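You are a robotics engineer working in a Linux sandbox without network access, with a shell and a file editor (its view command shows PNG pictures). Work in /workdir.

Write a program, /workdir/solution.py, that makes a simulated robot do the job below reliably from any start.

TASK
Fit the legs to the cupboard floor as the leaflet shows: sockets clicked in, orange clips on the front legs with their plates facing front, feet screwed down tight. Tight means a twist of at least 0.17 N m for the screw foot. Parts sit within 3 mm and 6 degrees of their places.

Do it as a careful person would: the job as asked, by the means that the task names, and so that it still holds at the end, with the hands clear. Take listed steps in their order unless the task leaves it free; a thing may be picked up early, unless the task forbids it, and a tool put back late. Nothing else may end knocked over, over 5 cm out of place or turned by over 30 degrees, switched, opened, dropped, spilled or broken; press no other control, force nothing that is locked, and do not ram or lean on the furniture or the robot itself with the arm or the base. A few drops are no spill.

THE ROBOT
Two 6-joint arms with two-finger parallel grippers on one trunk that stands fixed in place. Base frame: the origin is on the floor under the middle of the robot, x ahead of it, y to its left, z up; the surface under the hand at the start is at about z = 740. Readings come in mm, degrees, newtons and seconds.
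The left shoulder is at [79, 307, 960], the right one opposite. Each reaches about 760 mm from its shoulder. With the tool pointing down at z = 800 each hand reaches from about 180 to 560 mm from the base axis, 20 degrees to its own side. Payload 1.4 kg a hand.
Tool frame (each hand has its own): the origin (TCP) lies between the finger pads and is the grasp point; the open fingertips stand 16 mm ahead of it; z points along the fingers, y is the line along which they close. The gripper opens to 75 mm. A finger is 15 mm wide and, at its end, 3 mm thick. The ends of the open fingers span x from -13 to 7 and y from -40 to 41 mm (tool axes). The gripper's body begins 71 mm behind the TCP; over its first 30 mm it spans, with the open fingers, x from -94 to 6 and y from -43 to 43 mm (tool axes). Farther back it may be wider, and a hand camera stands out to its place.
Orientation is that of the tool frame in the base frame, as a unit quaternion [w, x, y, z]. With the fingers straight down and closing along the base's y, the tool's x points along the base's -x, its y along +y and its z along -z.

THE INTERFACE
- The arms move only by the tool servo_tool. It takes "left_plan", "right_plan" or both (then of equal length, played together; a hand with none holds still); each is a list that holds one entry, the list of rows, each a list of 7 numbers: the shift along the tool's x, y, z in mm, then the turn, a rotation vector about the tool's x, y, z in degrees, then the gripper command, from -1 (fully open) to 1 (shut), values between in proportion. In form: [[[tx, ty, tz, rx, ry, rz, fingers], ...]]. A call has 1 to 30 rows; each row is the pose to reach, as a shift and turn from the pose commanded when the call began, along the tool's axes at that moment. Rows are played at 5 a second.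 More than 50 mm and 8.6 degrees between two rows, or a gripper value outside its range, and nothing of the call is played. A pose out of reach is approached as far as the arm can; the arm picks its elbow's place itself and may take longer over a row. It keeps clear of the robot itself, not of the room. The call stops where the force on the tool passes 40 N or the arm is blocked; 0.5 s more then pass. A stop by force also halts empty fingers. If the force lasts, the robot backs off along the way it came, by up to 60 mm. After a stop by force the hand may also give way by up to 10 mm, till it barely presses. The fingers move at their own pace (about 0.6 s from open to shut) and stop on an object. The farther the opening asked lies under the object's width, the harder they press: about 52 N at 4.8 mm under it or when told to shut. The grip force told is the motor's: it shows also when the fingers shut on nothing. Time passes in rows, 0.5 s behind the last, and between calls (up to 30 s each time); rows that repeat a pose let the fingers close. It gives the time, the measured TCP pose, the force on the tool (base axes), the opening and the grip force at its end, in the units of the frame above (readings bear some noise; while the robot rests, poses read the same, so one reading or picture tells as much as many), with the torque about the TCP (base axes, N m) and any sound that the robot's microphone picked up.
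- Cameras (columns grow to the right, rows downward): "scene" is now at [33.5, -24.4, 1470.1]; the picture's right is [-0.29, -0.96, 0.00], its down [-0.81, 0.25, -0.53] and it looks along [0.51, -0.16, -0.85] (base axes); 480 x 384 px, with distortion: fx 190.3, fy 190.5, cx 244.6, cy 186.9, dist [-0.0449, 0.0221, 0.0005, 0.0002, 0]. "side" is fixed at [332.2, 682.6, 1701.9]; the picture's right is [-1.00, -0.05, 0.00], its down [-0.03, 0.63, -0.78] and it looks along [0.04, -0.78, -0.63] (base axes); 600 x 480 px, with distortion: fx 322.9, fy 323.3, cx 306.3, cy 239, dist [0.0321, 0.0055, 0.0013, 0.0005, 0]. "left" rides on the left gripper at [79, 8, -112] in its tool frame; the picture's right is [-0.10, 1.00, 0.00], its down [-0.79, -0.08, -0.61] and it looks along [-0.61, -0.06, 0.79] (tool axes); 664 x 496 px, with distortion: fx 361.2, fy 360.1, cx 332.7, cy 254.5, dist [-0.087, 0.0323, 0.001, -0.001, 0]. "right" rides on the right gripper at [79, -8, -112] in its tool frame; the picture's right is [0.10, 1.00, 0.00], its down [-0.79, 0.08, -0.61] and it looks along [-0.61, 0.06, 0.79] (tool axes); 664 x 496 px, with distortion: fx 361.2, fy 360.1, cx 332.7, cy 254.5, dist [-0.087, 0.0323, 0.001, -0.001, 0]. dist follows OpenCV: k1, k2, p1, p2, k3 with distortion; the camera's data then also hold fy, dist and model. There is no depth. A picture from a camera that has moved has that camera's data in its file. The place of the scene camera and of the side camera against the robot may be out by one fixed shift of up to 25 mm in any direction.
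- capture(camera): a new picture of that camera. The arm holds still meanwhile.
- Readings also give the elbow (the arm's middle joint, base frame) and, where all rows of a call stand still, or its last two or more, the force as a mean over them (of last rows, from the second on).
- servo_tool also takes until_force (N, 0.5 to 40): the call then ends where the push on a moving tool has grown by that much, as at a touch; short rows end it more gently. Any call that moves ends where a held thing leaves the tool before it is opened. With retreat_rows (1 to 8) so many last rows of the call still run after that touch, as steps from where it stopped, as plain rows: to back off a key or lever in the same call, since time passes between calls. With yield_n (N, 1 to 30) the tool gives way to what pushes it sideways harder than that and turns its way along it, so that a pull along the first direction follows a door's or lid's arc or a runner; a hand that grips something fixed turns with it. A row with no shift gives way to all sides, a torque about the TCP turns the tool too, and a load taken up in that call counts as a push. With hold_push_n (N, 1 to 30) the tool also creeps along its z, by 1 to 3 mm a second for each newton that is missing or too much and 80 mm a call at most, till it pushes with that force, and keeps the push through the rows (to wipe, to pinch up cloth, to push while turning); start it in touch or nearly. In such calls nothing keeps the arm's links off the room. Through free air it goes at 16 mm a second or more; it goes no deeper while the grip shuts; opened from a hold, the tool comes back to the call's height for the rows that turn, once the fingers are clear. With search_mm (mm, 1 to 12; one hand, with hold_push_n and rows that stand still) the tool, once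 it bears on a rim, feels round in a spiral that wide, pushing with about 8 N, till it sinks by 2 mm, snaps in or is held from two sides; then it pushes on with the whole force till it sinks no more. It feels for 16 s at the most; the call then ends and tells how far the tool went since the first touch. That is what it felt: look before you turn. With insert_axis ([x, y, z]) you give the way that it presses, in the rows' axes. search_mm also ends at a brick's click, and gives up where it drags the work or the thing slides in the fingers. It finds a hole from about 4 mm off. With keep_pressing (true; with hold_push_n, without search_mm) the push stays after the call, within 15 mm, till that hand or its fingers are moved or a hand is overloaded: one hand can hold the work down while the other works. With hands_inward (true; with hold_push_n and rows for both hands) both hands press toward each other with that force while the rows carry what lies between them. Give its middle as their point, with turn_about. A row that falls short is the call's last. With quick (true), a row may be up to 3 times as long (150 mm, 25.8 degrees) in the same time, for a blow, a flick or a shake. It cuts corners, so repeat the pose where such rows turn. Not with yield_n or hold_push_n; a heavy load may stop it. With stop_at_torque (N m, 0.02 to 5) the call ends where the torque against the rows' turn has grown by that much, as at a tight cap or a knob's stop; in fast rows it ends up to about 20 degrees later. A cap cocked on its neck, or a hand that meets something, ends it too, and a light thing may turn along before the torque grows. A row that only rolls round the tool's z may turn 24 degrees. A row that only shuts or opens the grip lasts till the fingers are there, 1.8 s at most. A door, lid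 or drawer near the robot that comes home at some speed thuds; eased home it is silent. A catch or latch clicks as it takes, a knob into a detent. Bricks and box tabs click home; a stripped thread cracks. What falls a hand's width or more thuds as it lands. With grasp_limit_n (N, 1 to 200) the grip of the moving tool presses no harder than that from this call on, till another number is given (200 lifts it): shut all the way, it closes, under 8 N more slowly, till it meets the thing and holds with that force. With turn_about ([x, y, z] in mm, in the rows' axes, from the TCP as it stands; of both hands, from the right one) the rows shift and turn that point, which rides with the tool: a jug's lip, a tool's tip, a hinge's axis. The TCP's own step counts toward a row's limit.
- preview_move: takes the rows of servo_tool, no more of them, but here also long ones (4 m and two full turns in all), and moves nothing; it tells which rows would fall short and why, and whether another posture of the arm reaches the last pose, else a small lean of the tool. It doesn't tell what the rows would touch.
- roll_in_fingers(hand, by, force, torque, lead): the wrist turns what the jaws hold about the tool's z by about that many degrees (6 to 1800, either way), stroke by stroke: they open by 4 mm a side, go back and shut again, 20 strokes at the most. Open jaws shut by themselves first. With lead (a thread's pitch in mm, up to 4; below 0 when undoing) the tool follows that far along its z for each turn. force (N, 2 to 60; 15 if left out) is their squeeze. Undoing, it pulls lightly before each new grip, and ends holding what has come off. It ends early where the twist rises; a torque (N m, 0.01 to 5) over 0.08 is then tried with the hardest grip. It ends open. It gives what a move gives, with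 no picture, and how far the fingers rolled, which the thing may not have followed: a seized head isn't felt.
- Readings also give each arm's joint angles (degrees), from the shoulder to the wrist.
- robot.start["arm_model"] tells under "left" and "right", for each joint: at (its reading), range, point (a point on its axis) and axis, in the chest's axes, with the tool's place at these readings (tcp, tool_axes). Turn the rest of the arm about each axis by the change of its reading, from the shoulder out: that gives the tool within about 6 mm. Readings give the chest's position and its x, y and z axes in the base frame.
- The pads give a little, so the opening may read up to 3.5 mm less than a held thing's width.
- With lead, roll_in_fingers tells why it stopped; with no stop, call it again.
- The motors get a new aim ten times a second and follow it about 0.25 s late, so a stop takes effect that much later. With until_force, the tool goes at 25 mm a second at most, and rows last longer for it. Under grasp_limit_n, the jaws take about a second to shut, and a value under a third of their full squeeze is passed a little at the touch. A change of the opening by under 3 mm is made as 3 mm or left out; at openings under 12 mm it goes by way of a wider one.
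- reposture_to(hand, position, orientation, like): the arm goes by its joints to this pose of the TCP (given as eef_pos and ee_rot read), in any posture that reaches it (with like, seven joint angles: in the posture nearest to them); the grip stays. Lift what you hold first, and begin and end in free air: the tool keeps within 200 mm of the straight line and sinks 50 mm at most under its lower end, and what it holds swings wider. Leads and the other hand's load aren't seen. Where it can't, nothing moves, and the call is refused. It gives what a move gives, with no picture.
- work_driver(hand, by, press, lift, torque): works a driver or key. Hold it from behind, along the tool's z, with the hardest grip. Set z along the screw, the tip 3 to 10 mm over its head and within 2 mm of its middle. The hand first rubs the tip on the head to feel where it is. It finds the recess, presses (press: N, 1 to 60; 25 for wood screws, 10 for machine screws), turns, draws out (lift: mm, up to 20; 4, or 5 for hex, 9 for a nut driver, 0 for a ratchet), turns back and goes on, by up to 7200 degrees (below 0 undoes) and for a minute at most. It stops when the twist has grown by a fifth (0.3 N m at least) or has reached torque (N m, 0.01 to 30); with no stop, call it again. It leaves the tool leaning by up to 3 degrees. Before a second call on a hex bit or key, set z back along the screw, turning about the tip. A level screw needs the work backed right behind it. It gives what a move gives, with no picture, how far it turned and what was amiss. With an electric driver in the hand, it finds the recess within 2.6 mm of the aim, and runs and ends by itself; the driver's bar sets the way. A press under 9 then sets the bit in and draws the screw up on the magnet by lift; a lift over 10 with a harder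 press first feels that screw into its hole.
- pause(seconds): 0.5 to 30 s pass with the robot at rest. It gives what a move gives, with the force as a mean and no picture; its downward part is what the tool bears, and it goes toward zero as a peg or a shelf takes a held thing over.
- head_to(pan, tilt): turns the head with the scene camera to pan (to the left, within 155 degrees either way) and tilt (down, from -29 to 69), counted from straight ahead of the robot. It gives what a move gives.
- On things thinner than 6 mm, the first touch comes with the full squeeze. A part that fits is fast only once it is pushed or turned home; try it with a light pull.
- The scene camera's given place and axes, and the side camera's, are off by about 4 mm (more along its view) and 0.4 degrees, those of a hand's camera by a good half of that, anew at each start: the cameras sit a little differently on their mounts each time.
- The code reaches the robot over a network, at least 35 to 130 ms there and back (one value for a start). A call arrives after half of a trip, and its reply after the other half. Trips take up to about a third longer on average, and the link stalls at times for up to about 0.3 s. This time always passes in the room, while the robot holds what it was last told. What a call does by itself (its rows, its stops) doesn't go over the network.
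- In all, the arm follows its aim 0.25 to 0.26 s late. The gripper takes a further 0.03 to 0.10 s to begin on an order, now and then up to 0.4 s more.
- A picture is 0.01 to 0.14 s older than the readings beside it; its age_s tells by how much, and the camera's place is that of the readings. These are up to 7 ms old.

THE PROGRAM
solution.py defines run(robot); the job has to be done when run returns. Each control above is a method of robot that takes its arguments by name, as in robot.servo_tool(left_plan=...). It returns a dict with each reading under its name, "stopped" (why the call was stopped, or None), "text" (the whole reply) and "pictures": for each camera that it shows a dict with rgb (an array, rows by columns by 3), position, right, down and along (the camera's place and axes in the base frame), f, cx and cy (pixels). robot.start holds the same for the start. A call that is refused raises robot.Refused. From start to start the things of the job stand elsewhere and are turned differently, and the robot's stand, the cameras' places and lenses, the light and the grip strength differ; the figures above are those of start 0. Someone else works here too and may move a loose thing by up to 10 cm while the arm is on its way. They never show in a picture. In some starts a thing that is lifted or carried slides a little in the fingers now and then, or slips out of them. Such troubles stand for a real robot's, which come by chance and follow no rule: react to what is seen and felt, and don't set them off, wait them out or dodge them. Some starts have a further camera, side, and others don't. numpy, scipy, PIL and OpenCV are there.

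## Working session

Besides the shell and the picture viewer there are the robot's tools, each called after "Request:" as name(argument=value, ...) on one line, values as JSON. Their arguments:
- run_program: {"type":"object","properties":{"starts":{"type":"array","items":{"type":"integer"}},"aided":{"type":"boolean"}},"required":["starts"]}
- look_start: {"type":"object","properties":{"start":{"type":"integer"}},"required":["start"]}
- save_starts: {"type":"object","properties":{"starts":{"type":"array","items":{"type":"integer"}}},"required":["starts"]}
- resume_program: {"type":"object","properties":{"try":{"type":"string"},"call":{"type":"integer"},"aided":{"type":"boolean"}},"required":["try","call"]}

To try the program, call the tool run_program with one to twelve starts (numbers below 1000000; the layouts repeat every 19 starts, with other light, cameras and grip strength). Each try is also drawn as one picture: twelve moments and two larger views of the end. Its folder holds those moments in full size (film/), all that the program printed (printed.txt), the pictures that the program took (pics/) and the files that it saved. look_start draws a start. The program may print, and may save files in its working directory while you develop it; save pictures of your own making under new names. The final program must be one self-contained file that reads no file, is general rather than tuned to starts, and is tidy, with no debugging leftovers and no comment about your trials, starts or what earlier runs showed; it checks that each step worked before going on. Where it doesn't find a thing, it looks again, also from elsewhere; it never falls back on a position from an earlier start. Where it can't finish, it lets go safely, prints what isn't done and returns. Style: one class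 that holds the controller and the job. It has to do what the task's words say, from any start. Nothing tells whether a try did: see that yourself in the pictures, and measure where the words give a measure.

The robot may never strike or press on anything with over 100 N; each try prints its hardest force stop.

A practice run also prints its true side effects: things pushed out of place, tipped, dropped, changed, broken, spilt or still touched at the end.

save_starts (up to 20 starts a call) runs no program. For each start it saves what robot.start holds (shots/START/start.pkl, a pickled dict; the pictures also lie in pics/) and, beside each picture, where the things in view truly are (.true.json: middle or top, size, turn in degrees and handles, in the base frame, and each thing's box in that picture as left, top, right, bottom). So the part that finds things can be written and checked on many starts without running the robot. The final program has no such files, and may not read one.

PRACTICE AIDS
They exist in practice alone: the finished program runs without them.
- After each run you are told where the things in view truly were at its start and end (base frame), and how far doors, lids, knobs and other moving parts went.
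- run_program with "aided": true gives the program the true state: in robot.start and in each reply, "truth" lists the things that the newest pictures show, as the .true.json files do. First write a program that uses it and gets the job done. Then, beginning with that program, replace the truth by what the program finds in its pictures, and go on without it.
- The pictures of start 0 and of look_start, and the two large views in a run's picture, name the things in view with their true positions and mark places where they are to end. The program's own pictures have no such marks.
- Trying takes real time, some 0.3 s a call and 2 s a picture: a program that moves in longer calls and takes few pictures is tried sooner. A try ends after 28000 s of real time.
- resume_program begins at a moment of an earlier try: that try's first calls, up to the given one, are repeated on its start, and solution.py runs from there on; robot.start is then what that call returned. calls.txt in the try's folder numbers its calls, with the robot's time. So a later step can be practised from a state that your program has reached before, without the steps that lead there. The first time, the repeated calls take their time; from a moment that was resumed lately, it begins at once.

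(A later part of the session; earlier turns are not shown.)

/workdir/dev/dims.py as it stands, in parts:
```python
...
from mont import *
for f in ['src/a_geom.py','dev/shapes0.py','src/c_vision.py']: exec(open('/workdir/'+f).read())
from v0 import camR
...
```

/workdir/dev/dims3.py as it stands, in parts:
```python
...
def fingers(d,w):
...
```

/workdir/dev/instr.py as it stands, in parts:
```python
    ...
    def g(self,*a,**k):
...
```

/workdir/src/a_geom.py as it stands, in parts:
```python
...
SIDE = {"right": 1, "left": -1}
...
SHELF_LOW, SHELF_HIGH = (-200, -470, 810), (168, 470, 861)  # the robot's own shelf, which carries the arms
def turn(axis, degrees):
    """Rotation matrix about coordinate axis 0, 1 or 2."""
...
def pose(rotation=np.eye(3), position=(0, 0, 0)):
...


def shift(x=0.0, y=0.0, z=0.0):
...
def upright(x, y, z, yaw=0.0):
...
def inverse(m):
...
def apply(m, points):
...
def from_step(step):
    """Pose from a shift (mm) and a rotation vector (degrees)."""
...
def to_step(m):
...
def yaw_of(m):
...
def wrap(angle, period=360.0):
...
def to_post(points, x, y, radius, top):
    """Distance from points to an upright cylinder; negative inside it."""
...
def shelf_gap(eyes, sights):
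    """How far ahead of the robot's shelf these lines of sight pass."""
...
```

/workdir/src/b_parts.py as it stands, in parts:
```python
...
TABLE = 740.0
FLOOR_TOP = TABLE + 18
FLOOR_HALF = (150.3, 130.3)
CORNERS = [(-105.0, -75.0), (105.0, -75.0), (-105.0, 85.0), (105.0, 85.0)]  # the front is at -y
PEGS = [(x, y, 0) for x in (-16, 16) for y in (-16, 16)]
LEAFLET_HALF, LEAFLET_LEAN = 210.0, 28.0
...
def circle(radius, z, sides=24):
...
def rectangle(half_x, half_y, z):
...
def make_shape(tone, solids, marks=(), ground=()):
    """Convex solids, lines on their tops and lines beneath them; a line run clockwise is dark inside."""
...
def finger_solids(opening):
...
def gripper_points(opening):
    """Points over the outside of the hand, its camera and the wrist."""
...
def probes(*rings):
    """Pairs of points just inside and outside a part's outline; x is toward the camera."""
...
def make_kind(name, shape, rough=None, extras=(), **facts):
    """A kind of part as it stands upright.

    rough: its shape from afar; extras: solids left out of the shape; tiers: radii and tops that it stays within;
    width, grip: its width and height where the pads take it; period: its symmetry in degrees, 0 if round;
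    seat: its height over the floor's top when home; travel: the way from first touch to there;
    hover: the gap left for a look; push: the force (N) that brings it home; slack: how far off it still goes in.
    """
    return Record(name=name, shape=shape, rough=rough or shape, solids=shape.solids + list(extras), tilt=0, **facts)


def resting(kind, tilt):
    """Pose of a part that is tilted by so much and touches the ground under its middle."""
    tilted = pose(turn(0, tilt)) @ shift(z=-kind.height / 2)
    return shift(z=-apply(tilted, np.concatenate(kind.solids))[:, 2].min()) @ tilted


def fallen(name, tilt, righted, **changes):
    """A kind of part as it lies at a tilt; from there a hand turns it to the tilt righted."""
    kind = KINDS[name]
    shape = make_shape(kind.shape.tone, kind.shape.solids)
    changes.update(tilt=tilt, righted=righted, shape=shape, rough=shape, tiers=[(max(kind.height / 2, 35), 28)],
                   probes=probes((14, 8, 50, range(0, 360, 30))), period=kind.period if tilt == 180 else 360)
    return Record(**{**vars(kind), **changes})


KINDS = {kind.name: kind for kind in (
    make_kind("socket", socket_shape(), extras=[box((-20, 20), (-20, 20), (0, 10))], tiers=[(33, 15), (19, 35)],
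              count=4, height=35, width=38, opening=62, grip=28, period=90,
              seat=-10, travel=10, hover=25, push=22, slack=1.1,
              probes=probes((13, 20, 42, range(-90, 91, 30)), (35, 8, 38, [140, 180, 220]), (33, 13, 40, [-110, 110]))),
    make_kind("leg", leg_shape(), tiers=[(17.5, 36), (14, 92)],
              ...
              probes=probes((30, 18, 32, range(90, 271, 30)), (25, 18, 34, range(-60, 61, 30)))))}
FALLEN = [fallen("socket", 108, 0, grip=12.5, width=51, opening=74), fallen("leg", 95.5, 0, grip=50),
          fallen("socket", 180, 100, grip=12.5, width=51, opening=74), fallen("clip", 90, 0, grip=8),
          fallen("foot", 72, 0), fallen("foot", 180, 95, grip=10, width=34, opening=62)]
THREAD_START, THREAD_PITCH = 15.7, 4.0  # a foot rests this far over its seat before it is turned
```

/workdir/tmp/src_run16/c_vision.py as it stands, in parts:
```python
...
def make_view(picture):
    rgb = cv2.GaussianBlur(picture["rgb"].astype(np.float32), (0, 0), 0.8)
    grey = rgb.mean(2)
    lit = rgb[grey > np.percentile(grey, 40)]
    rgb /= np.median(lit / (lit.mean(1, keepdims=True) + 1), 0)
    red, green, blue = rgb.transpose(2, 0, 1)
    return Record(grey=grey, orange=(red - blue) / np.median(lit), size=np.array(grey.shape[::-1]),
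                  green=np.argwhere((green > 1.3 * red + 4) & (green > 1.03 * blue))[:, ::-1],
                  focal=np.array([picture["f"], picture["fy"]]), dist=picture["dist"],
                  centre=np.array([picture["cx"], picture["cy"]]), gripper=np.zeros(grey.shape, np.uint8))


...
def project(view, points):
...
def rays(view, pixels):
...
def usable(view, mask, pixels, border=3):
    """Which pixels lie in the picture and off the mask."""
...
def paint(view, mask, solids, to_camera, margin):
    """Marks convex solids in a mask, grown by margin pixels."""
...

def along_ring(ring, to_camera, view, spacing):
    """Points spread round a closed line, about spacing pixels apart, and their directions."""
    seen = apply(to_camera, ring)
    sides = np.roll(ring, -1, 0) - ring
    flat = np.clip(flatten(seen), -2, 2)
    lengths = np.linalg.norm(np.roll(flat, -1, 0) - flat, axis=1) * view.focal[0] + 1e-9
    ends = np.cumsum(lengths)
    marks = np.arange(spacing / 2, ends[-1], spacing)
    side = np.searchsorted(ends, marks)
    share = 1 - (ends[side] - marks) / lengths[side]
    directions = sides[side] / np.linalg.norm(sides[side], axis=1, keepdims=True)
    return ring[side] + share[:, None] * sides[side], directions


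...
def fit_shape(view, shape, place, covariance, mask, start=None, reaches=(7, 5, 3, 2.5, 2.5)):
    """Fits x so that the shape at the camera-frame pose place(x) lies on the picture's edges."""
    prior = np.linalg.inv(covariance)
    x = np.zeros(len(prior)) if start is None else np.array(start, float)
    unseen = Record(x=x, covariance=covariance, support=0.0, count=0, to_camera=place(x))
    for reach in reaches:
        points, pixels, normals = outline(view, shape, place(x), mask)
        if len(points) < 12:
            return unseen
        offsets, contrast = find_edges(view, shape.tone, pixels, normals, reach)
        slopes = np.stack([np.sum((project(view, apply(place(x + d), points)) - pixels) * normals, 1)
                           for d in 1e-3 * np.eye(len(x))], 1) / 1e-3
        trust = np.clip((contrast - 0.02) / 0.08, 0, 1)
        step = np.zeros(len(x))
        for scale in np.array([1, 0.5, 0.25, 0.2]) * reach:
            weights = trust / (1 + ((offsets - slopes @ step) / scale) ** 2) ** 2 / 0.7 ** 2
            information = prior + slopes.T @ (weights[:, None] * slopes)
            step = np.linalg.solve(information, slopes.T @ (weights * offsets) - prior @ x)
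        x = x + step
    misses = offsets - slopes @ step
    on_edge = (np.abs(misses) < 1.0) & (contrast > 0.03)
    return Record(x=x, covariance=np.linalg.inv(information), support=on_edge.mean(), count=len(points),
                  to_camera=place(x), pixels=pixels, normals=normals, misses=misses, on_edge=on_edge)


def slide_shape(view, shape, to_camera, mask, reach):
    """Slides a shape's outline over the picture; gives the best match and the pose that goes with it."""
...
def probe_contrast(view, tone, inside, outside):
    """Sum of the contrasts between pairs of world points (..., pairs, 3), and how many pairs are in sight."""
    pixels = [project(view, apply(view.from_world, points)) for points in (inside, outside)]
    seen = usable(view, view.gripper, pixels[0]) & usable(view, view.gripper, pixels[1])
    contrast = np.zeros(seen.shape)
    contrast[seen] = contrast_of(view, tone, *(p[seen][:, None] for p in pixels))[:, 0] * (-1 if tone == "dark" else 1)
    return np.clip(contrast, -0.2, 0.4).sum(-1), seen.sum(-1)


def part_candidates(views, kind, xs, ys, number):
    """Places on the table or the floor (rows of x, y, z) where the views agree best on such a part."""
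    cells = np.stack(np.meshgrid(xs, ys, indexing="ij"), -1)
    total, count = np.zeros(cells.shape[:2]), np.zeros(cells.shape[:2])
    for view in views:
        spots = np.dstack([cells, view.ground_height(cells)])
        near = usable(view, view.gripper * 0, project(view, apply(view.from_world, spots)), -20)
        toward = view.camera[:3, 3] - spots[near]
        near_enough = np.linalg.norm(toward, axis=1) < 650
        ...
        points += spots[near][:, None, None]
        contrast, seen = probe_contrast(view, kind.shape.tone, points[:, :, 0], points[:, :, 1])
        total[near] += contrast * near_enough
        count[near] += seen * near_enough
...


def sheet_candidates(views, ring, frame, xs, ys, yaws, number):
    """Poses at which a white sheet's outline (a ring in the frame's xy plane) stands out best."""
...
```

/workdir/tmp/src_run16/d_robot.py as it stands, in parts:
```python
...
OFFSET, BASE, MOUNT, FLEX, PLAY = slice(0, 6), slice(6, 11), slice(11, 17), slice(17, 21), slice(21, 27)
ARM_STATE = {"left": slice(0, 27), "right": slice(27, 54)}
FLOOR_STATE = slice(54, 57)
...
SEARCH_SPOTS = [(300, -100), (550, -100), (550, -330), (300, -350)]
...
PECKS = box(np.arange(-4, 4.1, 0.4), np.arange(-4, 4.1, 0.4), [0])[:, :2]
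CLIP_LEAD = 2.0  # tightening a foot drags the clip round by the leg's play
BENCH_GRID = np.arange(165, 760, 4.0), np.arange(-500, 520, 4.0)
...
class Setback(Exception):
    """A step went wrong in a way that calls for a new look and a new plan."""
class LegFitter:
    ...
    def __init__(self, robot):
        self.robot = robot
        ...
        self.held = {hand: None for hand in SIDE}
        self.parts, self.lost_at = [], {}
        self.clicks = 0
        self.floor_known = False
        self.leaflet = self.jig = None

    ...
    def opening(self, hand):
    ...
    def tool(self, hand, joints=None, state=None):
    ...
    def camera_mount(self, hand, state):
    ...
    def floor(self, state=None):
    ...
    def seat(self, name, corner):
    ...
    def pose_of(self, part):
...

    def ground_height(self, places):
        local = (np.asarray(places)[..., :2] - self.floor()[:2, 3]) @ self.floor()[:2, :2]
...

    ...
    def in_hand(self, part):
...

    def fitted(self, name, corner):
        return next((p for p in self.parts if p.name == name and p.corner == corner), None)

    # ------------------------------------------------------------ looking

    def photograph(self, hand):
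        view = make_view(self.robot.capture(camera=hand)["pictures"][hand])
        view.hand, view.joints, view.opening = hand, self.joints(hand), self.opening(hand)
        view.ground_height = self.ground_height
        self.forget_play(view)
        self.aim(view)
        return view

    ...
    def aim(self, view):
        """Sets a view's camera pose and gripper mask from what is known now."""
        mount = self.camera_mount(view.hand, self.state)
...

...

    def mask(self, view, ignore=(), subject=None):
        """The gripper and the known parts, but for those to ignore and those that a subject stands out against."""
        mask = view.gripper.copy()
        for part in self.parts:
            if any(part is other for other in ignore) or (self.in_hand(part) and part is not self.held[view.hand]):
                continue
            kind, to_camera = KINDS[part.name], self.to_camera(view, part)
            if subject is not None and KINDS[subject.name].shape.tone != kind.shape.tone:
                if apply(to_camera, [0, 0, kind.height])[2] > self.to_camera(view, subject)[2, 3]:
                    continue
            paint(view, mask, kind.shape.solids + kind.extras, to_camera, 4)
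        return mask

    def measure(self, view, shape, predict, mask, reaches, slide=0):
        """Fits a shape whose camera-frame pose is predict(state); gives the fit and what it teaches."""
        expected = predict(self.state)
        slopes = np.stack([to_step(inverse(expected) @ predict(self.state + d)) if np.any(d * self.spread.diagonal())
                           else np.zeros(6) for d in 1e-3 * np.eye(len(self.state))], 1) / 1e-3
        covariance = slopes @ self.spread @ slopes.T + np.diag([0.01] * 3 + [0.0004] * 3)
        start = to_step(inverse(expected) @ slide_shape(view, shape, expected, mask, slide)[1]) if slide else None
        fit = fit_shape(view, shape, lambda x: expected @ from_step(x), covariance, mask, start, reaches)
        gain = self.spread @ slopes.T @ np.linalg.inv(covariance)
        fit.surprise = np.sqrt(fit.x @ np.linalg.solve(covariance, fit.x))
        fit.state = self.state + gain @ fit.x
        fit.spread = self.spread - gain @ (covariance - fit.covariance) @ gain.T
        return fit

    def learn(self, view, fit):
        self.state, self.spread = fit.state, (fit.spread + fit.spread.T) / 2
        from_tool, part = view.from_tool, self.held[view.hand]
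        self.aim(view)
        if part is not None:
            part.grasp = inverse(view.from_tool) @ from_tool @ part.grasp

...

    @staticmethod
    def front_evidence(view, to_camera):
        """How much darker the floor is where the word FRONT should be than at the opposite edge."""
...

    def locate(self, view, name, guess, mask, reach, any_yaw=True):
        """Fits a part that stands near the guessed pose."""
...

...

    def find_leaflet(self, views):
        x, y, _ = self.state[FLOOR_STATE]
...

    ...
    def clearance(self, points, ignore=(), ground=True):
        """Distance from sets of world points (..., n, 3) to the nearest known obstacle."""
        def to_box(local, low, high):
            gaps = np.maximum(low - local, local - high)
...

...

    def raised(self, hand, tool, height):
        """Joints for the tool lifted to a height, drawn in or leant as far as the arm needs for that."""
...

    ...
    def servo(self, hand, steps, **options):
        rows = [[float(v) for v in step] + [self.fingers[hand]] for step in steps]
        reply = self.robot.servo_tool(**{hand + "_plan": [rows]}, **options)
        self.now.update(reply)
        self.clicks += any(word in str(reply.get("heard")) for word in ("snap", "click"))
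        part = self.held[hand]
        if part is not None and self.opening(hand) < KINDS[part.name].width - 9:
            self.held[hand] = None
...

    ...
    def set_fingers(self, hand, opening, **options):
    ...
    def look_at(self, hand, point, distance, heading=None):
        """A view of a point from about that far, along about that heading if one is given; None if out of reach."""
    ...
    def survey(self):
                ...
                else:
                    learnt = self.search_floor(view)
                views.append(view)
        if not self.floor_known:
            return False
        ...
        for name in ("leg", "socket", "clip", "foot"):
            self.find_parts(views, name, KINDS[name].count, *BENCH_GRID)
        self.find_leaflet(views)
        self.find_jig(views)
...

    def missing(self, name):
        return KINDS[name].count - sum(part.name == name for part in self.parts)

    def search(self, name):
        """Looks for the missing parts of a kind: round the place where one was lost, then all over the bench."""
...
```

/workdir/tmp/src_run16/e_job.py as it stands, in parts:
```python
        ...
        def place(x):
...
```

```bash
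cd /workdir && python3 - <<'EOF'
def sub(fn,a,b):
    s=open(fn).read(); assert s.count(a)==1,(fn,a,s.count(a)); open(fn,'w').write(s.replace(a,b))
def cut(fn,a,b,new):
    s=open(fn).read(); assert s.count(a)==1,(fn,a,s.count(a)); i=s.index(a); j=s.index(b,i+1) if b else len(s); open(fn,'w').write(s[:i]+new+s[j:])
B='src/b_parts.py'
cut(B,'    return Record(name=name, shape=shape, rough','KINDS = {','''    return Record(name=name, shape=shape, rough=rough or shape, solids=shape.solids + list(extras), tilt=0,
                  rise=facts["height"] - facts["grip"] + 26, **facts)


def dropped(name, tilt, **changes):
    """A kind of part as it may rest after a fall; from its tilt a hand can turn it to the tilt righted."""
    kind = KINDS[name]
    bare = make_shape(kind.shape.tone, kind.shape.solids)
    facts = dict(vars(kind), tilt=tilt, rough=bare, probes=probes((14, 8, 50, range(0, 360, 30))))
    if tilt:
        facts.update(shape=bare, righted=0, rise=48, period=kind.period if tilt == 180 else 360,
                     tiers=[(max(kind.height / 2, 35), kind.height / 2 + 24)])
    return Record(**{**facts, **changes})


def resting(kind, tilt):
    """Pose of a part that is tilted by so much and touches the ground under its middle."""
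    tilted = pose(turn(0, tilt)) @ shift(z=-kind.height / 2)
    return shift(z=-apply(tilted, np.concatenate(kind.solids))[:, 2].min()) @ tilted


''')
cut(B,'FALLEN = [','THREAD_START, THREAD_PITCH','''DROPPED = [dropped("socket", 108, grip=12.5, width=51, opening=74),
           dropped("socket", 180, grip=12.5, width=51, opening=74, righted=100),
           dropped("leg", 95.5, grip=50), dropped("clip", 90, grip=8), dropped("foot", 0), dropped("foot", 72),
           dropped("foot", 180, grip=10, width=34, opening=62, righted=95)]
''')
C='src/c_vision.py'
s=open(C).read().replace('view.gripper * 0','view.robot * 0').replace('view.gripper','view.robot').replace('gripper=np.zeros(grey.shape','robot=np.zeros(grey.shape').replace('kind.shape.tone, points','kind.rough.tone, points'); open(C,'w').write(s)
sub(C,'''def along_ring(''','''def shelf_mask(view):
    """The pixels that the robot's own shelf covers."""
    pixels = np.stack(np.meshgrid(*(np.arange(2, size, 4.0) for size in view.size)), -1)
    covered = shelf_gap(view.camera[:3, 3], rays(view, pixels) @ view.camera[:3, :3].T) < 0
    return cv2.resize(covered.astype(np.uint8), view.grey.shape[::-1], interpolation=cv2.INTER_NEAREST)


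def along_ring(''')
sub(C,'''                  to_camera=place(x), pixels=pixels, normals=normals, misses=misses, on_edge=on_edge)''','''                  to_camera=place(x))#DEV , pixels=pixels, normals=normals, misses=misses, on_edge=on_edge''')
s=open(C).read().replace(')#DEV , pixels=pixels, normals=normals, misses=misses, on_edge=on_edge',', pixels=pixels, normals=normals, misses=misses, on_edge=on_edge)'); open(C,'w').write(s)

D='src/d_robot.py'
s=open(D).read().replace('view.gripper','view.robot'); open(D,'w').write(s)
sub(D,'CLIP_LEAD = 2.0 ','CLIP_LEAD = 3.0 ')
sub(D,'''        self.parts, self.lost_at = [], {}
        self.clicks = 0
''','''        self.parts, self.tried, self.lost_at = [], [], {}
        self.clicks = self.setbacks = 0
''')
sub(D,'''    def ground_height(self, places):''','''    def middle_of(self, part):
        return apply(self.pose_of(part), [0, 0, part.kind.height / 2])

    def ground_height(self, places):''')
sub(D,'''    def fitted(self, name, corner):
        return next((p for p in self.parts if p.name == name and p.corner == corner), None)
''','''    def fitted(self, name, corner):
        return next((p for p in self.parts if p.name == name and p.corner == corner), None)

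    def stack(self, corner):
        return [p for p in self.parts if p.corner == corner]

    def open_corners(self, name):
        return [c for c in range(KINDS[name].count) if not any(p.name == name and p.done for p in self.stack(c))]

    def missing(self, name):
        return KINDS[name].count - sum(part.name == name for part in self.parts)
''')
sub(D,'''        """Sets a view's camera pose and gripper mask from what is known now."""''','''        """Sets a view's camera pose and its mask of the robot itself from what is known now."""''')
sub(D,'''paint(view, view.robot * 0, gripper_solids''','''paint(view, shelf_mask(view), gripper_solids''')
cut(D,'    def mask(self','    def learn(self','''    def mask(self, view, ignore=(), subject=None):
        """The robot and the known parts, but for those to ignore and those that a subject stands out against."""
        mask = view.robot.copy()
        for part in self.parts:
            if any(part is other for other in ignore) or (self.in_hand(part) and part is not self.held[view.hand]):
                continue
            to_camera = self.to_camera(view, part)
            if subject is not None and subject.kind.shape.tone != part.kind.shape.tone:
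                if apply(to_camera, [0, 0, part.kind.height])[2] > self.to_camera(view, subject)[2, 3]:
                    continue
            paint(view, mask, part.kind.solids, to_camera, 4)
        return mask

    def measure(self, view, shape, predict, mask, reaches, start=None):
        """Fits a shape whose camera-frame pose is predict(state); gives the fit and the state that it points to."""
        state = self.state
        for _ in range(3):
            expected = predict(state)
            slopes = np.stack([to_step(inverse(expected) @ predict(state + d)) for d in 1e-3 * np.eye(len(state))], 1)
            slopes /= 1e-3
            mean = slopes @ (self.state - state)
            covariance = slopes @ self.spread @ slopes.T + np.diag([0.01] * 3 + [0.0004] * 3)
            first = None if start is None else to_step(inverse(expected) @ start) - mean
            fit = fit_shape(view, shape, lambda x: expected @ from_step(mean + x), covariance, mask, first, reaches)
            gain = self.spread @ slopes.T @ np.linalg.inv(covariance)
            state, start, reaches = self.state + gain @ fit.x, fit.to_camera, reaches[-2:]
            if fit.support < 0.6 or np.linalg.norm((mean + fit.x)[3:]) < 1:
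                break
        fit.surprise = np.sqrt(fit.x @ np.linalg.solve(covariance, fit.x))
        fit.state, fit.spread = state, self.spread - gain @ (covariance - fit.covariance) @ gain.T
        return fit

''')
cut(D,'        mask = view.robot * 0\n        mask[290:]','    @staticmethod\n    def front_evidence','''        mask, shape = view.robot * 0, make_shape("dark", finger_solids(view.opening))
        mask[290:] = 1
        fit = self.measure(view, shape, lambda state: inverse(self.camera_mount(view.hand, state)), mask,
                           (9, 6, 4, 3, 2.5), slide_shape(view, shape, view.from_tool, mask, 22)[1])
        if fit.support > 0.7:
            self.learn(view, fit)
        return fit.support > 0.7

    def floor_shape(self, holes):
        """The floor, with or without its free holes, and the black parts fitted so far, which are also returned."""
        shape, shown = make_shape("dark", [], [], [rectangle(*FLOOR_HALF, 0)]), []
        for corner, (x, y) in enumerate(CORNERS):
            socket, leg = self.fitted("socket", corner), self.fitted("leg", corner)
            if socket is None and holes:
                shape.ground += [circle(3.9, 0, 12)[::-1] + peg + [x, y, 0] for peg in PEGS]
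            for part in (p for p in (socket, leg) if p is not None and p.done):
                placed = shift(x, y, part.kind.seat) @ part.pose
                shape.solids += [apply(placed, solid) for solid in part.kind.shape.solids]
                shape.marks += [apply(placed, mark) for mark in part.kind.shape.marks if leg is None]
                shown.append(part)
        return shape, shown

    def fit_floor(self, view, start=None):
        """Fits the floor where it is expected or, first by its rim alone, from a rough camera-frame pose."""
        def predict(state):
            return inverse(self.tool(view.hand, view.joints, state) @ self.camera_mount(view.hand, state)) @ self.floor(state)

        shape, shown = self.floor_shape(holes=True)
        mask = self.mask(view, shown)
        if start is not None:
            rim = self.floor_shape(holes=False)[0]
            start = self.measure(view, rim, predict, mask, (30, 22, 16, 11, 7, 5, 3), start).to_camera
        return self.measure(view, shape, predict, mask, (7, 5, 3, 2.5), start)

    def loosen_floor(self, mm, degrees):
        self.spread[FLOOR_STATE, FLOOR_STATE] += np.diag([mm, mm, degrees]) ** 2

    def see_floor(self, view):
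        """Corrects the arm and the floor from a view. True if the floor was seen about where it is held to be."""
        fit = self.fit_floor(view)
        if fit.count >= 60 and (fit.support < 0.7 or fit.surprise > 4.5):
            before, play = self.spread.copy(), np.arange(len(self.state))[ARM_STATE[view.hand]][PLAY]
            self.loosen_floor(3, 1.2)
            self.spread[play, play] += 0.6 ** 2
            shape, shown = self.floor_shape(holes=False)
            expected = view.from_world @ self.floor()
            starts = expected, slide_shape(view, shape, expected, self.mask(view, shown), 44)[1]
            wide = max((self.fit_floor(view, start) for start in starts), key=lambda f: f.support)
            fit = wide if wide.support > max(fit.support - 0.03, 0.7) else fit
            self.spread = before
        if fit.support < 0.6 or fit.count < 60:
            return False
        self.learn(view, fit)
        return True

    def search_floor(self, view, moved):
        """Looks for the floor all over a view. Unless the floor may have moved, a mismatch is the arm's."""
        before = self.state.copy(), self.spread.copy()
        if self.floor_known:
            x, y, yaw = self.state[FLOOR_STATE]
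            span = np.arange(-130, 131, 10.0)
            grid = x + span, y + span, yaw + np.arange(-40, 41, 5.0)
        else:
            grid = np.arange(260, 600, 12.0), np.arange(-260, 260, 12.0), np.arange(-180, 0, 6.0)
        fits = []
        places = sheet_candidates([view], rectangle(*FLOOR_HALF, 0), shift(z=FLOOR_TOP), *grid, 5)
        for (x, y, yaw), half_turn in itertools.product(places, [0] if self.floor_known else [0, 180]):
            if moved:
                self.state[FLOOR_STATE] = x, y, yaw + half_turn
                self.loosen_floor(15, 4)
            fit = self.fit_floor(view, view.from_world @ upright(x, y, FLOOR_TOP, yaw + half_turn))
            fit.merit = fit.support * min(fit.count / 250, 1) + self.front_evidence(view, fit.to_camera)
            fits.append(fit)
            self.state, self.spread = before[0].copy(), before[1].copy()
        best = max(fits, key=lambda f: f.merit, default=None)
        if best is None or best.support < 0.8 or best.count < (120 if self.floor_known else 250) or best.surprise > 6:
            return False
        self.learn(view, best)
        self.floor_known = True
        return True

''')
cut(D,'    def locate(self','    def find_leaflet','''    def locate(self, view, kind, guess, mask, reach):
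        """Fits a part that rests near the guessed pose, turned any way."""
        middle, eye = apply(guess, [0, 0, kind.height / 2]), view.camera[:3, 3]

        def placed(step):
            return shift(*middle) @ from_step(step) @ shift(*-middle) @ guess

        slid = [(*slide_shape(view, kind.rough, view.from_world @ placed([0, 0, 0, 0, 0, yaw]), mask, reach), yaw)
                for yaw in np.arange(0, kind.period or 1, 15.0)]
        give = 3 if kind.tilt % 180 else 0.3
        spread, fits = np.diag([8, 8, 1 + give / 2, give, give, 15 if kind.period else 0.01]) ** 2, []
        for _, to_camera, yaw in sorted(slid, key=lambda s: -s[0])[:3]:
            sight = apply(view.camera @ to_camera, [0, 0, kind.height / 2]) - eye
            spot = eye + sight * (middle[2] - eye[2]) / sight[2]
            base = shift(*-spot) @ placed(np.r_[spot - middle, 0, 0, yaw])
            fits.append(fit_shape(view, kind.rough, lambda s: view.from_world @ shift(*spot) @ from_step(s) @ base,
                                  spread, mask))
        fit = max(fits, key=lambda f: f.support)
        fit.pose = view.camera @ fit.to_camera
        fit.moved = (apply(fit.pose, [0, 0, kind.height / 2]) - middle) * [1, 1, 0]
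        if not kind.tilt % 180:
            fit.pose = placed(np.r_[fit.moved, 0, 0, wrap(yaw_of(fit.pose) - yaw_of(guess))])
        return fit

    def guesses(self, views, kind, xs, ys):
        """Poses on the table or the floor at which such a part may rest, away from the known parts."""
        known = np.array([self.middle_of(p)[:2] for p in self.parts if not self.in_hand(p)]).reshape(-1, 2)
        return [(kind, shift(*spot) @ resting(kind, kind.tilt))
                for spot in part_candidates(views, kind, xs, ys, self.missing(kind.name) + 6)
                if np.all(np.linalg.norm(known - spot[:2], axis=1) > 25)]

    def find_parts(self, views, name, guesses):
        """Adds the missing parts of a name from those guesses that the nearest views bear out best."""
        found = []
        for kind, guess in guesses:
            corners = apply(guess, np.concatenate(kind.rough.solids))
            sights = [view for view in views
                      if usable(view, view.robot, project(view, apply(view.from_world, corners))).mean() > 0.85]
            sights.sort(key=lambda view: np.linalg.norm(view.camera[:3, 3] - guess[:3, 3]))
            fits = [self.locate(view, kind, guess, view.robot, 14 if kind.tilt else 8) for view in sights[:3]]
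            agreeing = [f for f in fits if f.count >= 20 and np.linalg.norm(f.moved) < (25 if kind.tilt else 15)]
            if agreeing:
                best = max(agreeing, key=lambda f: f.support)
                supports = [best.support] + [f.support for f in agreeing] + [0.4] * (len(fits) - len(agreeing))
                found.append((np.mean(supports), Record(name=name, kind=kind, pose=best.pose, corner=None, done=False)))
        added = []
        for support, part in sorted(found, key=lambda f: -f[0]):
            apart = all(np.linalg.norm((self.middle_of(p) - self.middle_of(part))[:2]) > 30 for p in added)
            if support > 0.62 and apart and len(added) < self.missing(name):
                added.append(part)
        self.parts += added
        return added

''')
cut(D,'        def to_box(local, low, high):','    def raised(self','''        gaps = [to_box(points, SHELF_LOW, SHELF_HIGH)] + [to_post(points, 60, y, 68, 1060) for y in (-300, 300)]
        if ground:
            gaps.append(points[..., 2] - TABLE)
            gaps.append(to_box(apply(inverse(self.floor()), points), -np.r_[FLOOR_HALF, 30], np.r_[FLOOR_HALF, 0]))
        if self.leaflet is not None:
            local = apply(inverse(self.leaflet @ pose(turn(1, LEAFLET_LEAN))), points)
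            gaps.append(to_box(local, (0, -LEAFLET_HALF, 0), (150, LEAFLET_HALF, 300)) - 6)
        if self.jig is not None:
            near, far, edge = self.jig
            gaps += [to_box(points, (near, edge + inset, 0), (far, 900, TABLE + height))
                     for inset, height in ((0, 45), (90, 110))]
        for part in self.parts:
            if not self.in_hand(part) and not any(part is other for other in ignore):
                x, y, z = self.middle_of(part)
                gaps += [to_post(points, x, y, radius, z - part.kind.height / 2 + top) for radius, top in part.kind.tiers]
        return np.min([g.min(-1) for g in gaps], 0)

    def load_points(self, hand):
        """Points over the hand and what it holds, in the tool's frame."""
        points, part = gripper_points(max(self.opening(hand), 37.5 * (1 - self.fingers[hand]))), self.held[hand]
        if part is not None:
            rings = [circle(radius, z, 10) for radius, top in KINDS[part.name].tiers for z in (0, top / 2, top)]
            points = np.r_[points, apply(part.grasp, np.concatenate(rings))]
        return points

''')
sub(D,'''        reply = self.robot.servo_tool(**{hand + "_plan": [rows]}, **options)
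''','''        try:
            reply = self.robot.servo_tool(**{hand + "_plan": [rows]}, **options)
        except self.robot.Refused as refusal:
            raise Setback(f"a move was refused ({refusal})") from refusal
''')
sub(D,'self.opening(hand) < KINDS[part.name].width - 9','self.opening(hand) < part.kind.width - 6')
sub(D,'''                else:
                    learnt = self.search_floor(view)
''','''                else:
                    learnt = self.floor_known and self.search_floor(view, False) or self.search_floor(view, True)
''')
sub(D,'''            self.find_parts(views, name, KINDS[name].count, *BENCH_GRID)
''','''            self.find_parts(views, name, self.guesses(views, KINDS[name], *BENCH_GRID))
''')
cut(D,'''    def missing(self, name):
        return KINDS[name].count - sum(part.name == name for part in self.parts)

    def search(''',None,'''    def find_strays(self, views, name, xs, ys):
        """Looks for missing parts however they may have come to rest, also on their corners."""
        kind = KINDS[name]
        guesses = [(kind, self.seat(name, corner) @ shift(z=z)) for corner in self.open_corners(name)
                   for z in (THREAD_START * (name == "foot"), kind.travel) if self.fitted(name, corner) is None]
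        for variant in [kind] + [k for k in DROPPED if k.name == name]:
            guesses += self.guesses(views, variant, xs, ys)
        self.find_parts(views, name, guesses)

    def search(self, name):
        """Looks for the missing parts of a name: round the place where one was lost, then all over the bench."""
        near, views = self.lost_at.pop(name, None), []

        def look(hand, x, y, distance, heading):
            view = self.look_at(hand, (x, y, TABLE), distance, heading)
            if view is not None:
                self.see_floor(view)
                views.append(view)

        if near is not None:
            hand, span = "left" if near[1] > 0 else "right", np.arange(-170, 171, 4.0)
            self.set_fingers(hand, 75)
            for heading in (-45, 45, 0):
                look(hand, *near, 380, heading)
            self.find_strays(views, name, near[0] + span, near[1] + span)
        for hand in SIDE:
            if self.missing(name):
                self.set_fingers(hand, 75)
                for (x, y), heading in itertools.product(SEARCH_SPOTS, (-30, 60)):
                    look(hand, x, y * SIDE[hand], 340, heading * SIDE[hand])
                self.find_strays(views, name, *BENCH_GRID)

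    def find_floor(self, view):
        """True if a view shows the floor where it is expected; else the floor is looked for anew from farther off."""
        if self.see_floor(view):
            return True
        middle = self.floor()[:3, 3]
        for heading in (0, 45, -45):
            view = self.look_at(view.hand, middle, 420, heading) or view
            if self.see_floor(view) or self.search_floor(view, True):
                return False
        raise Setback("the cupboard floor can't be made out")
''')
EOF
```

```text
(no output)
```

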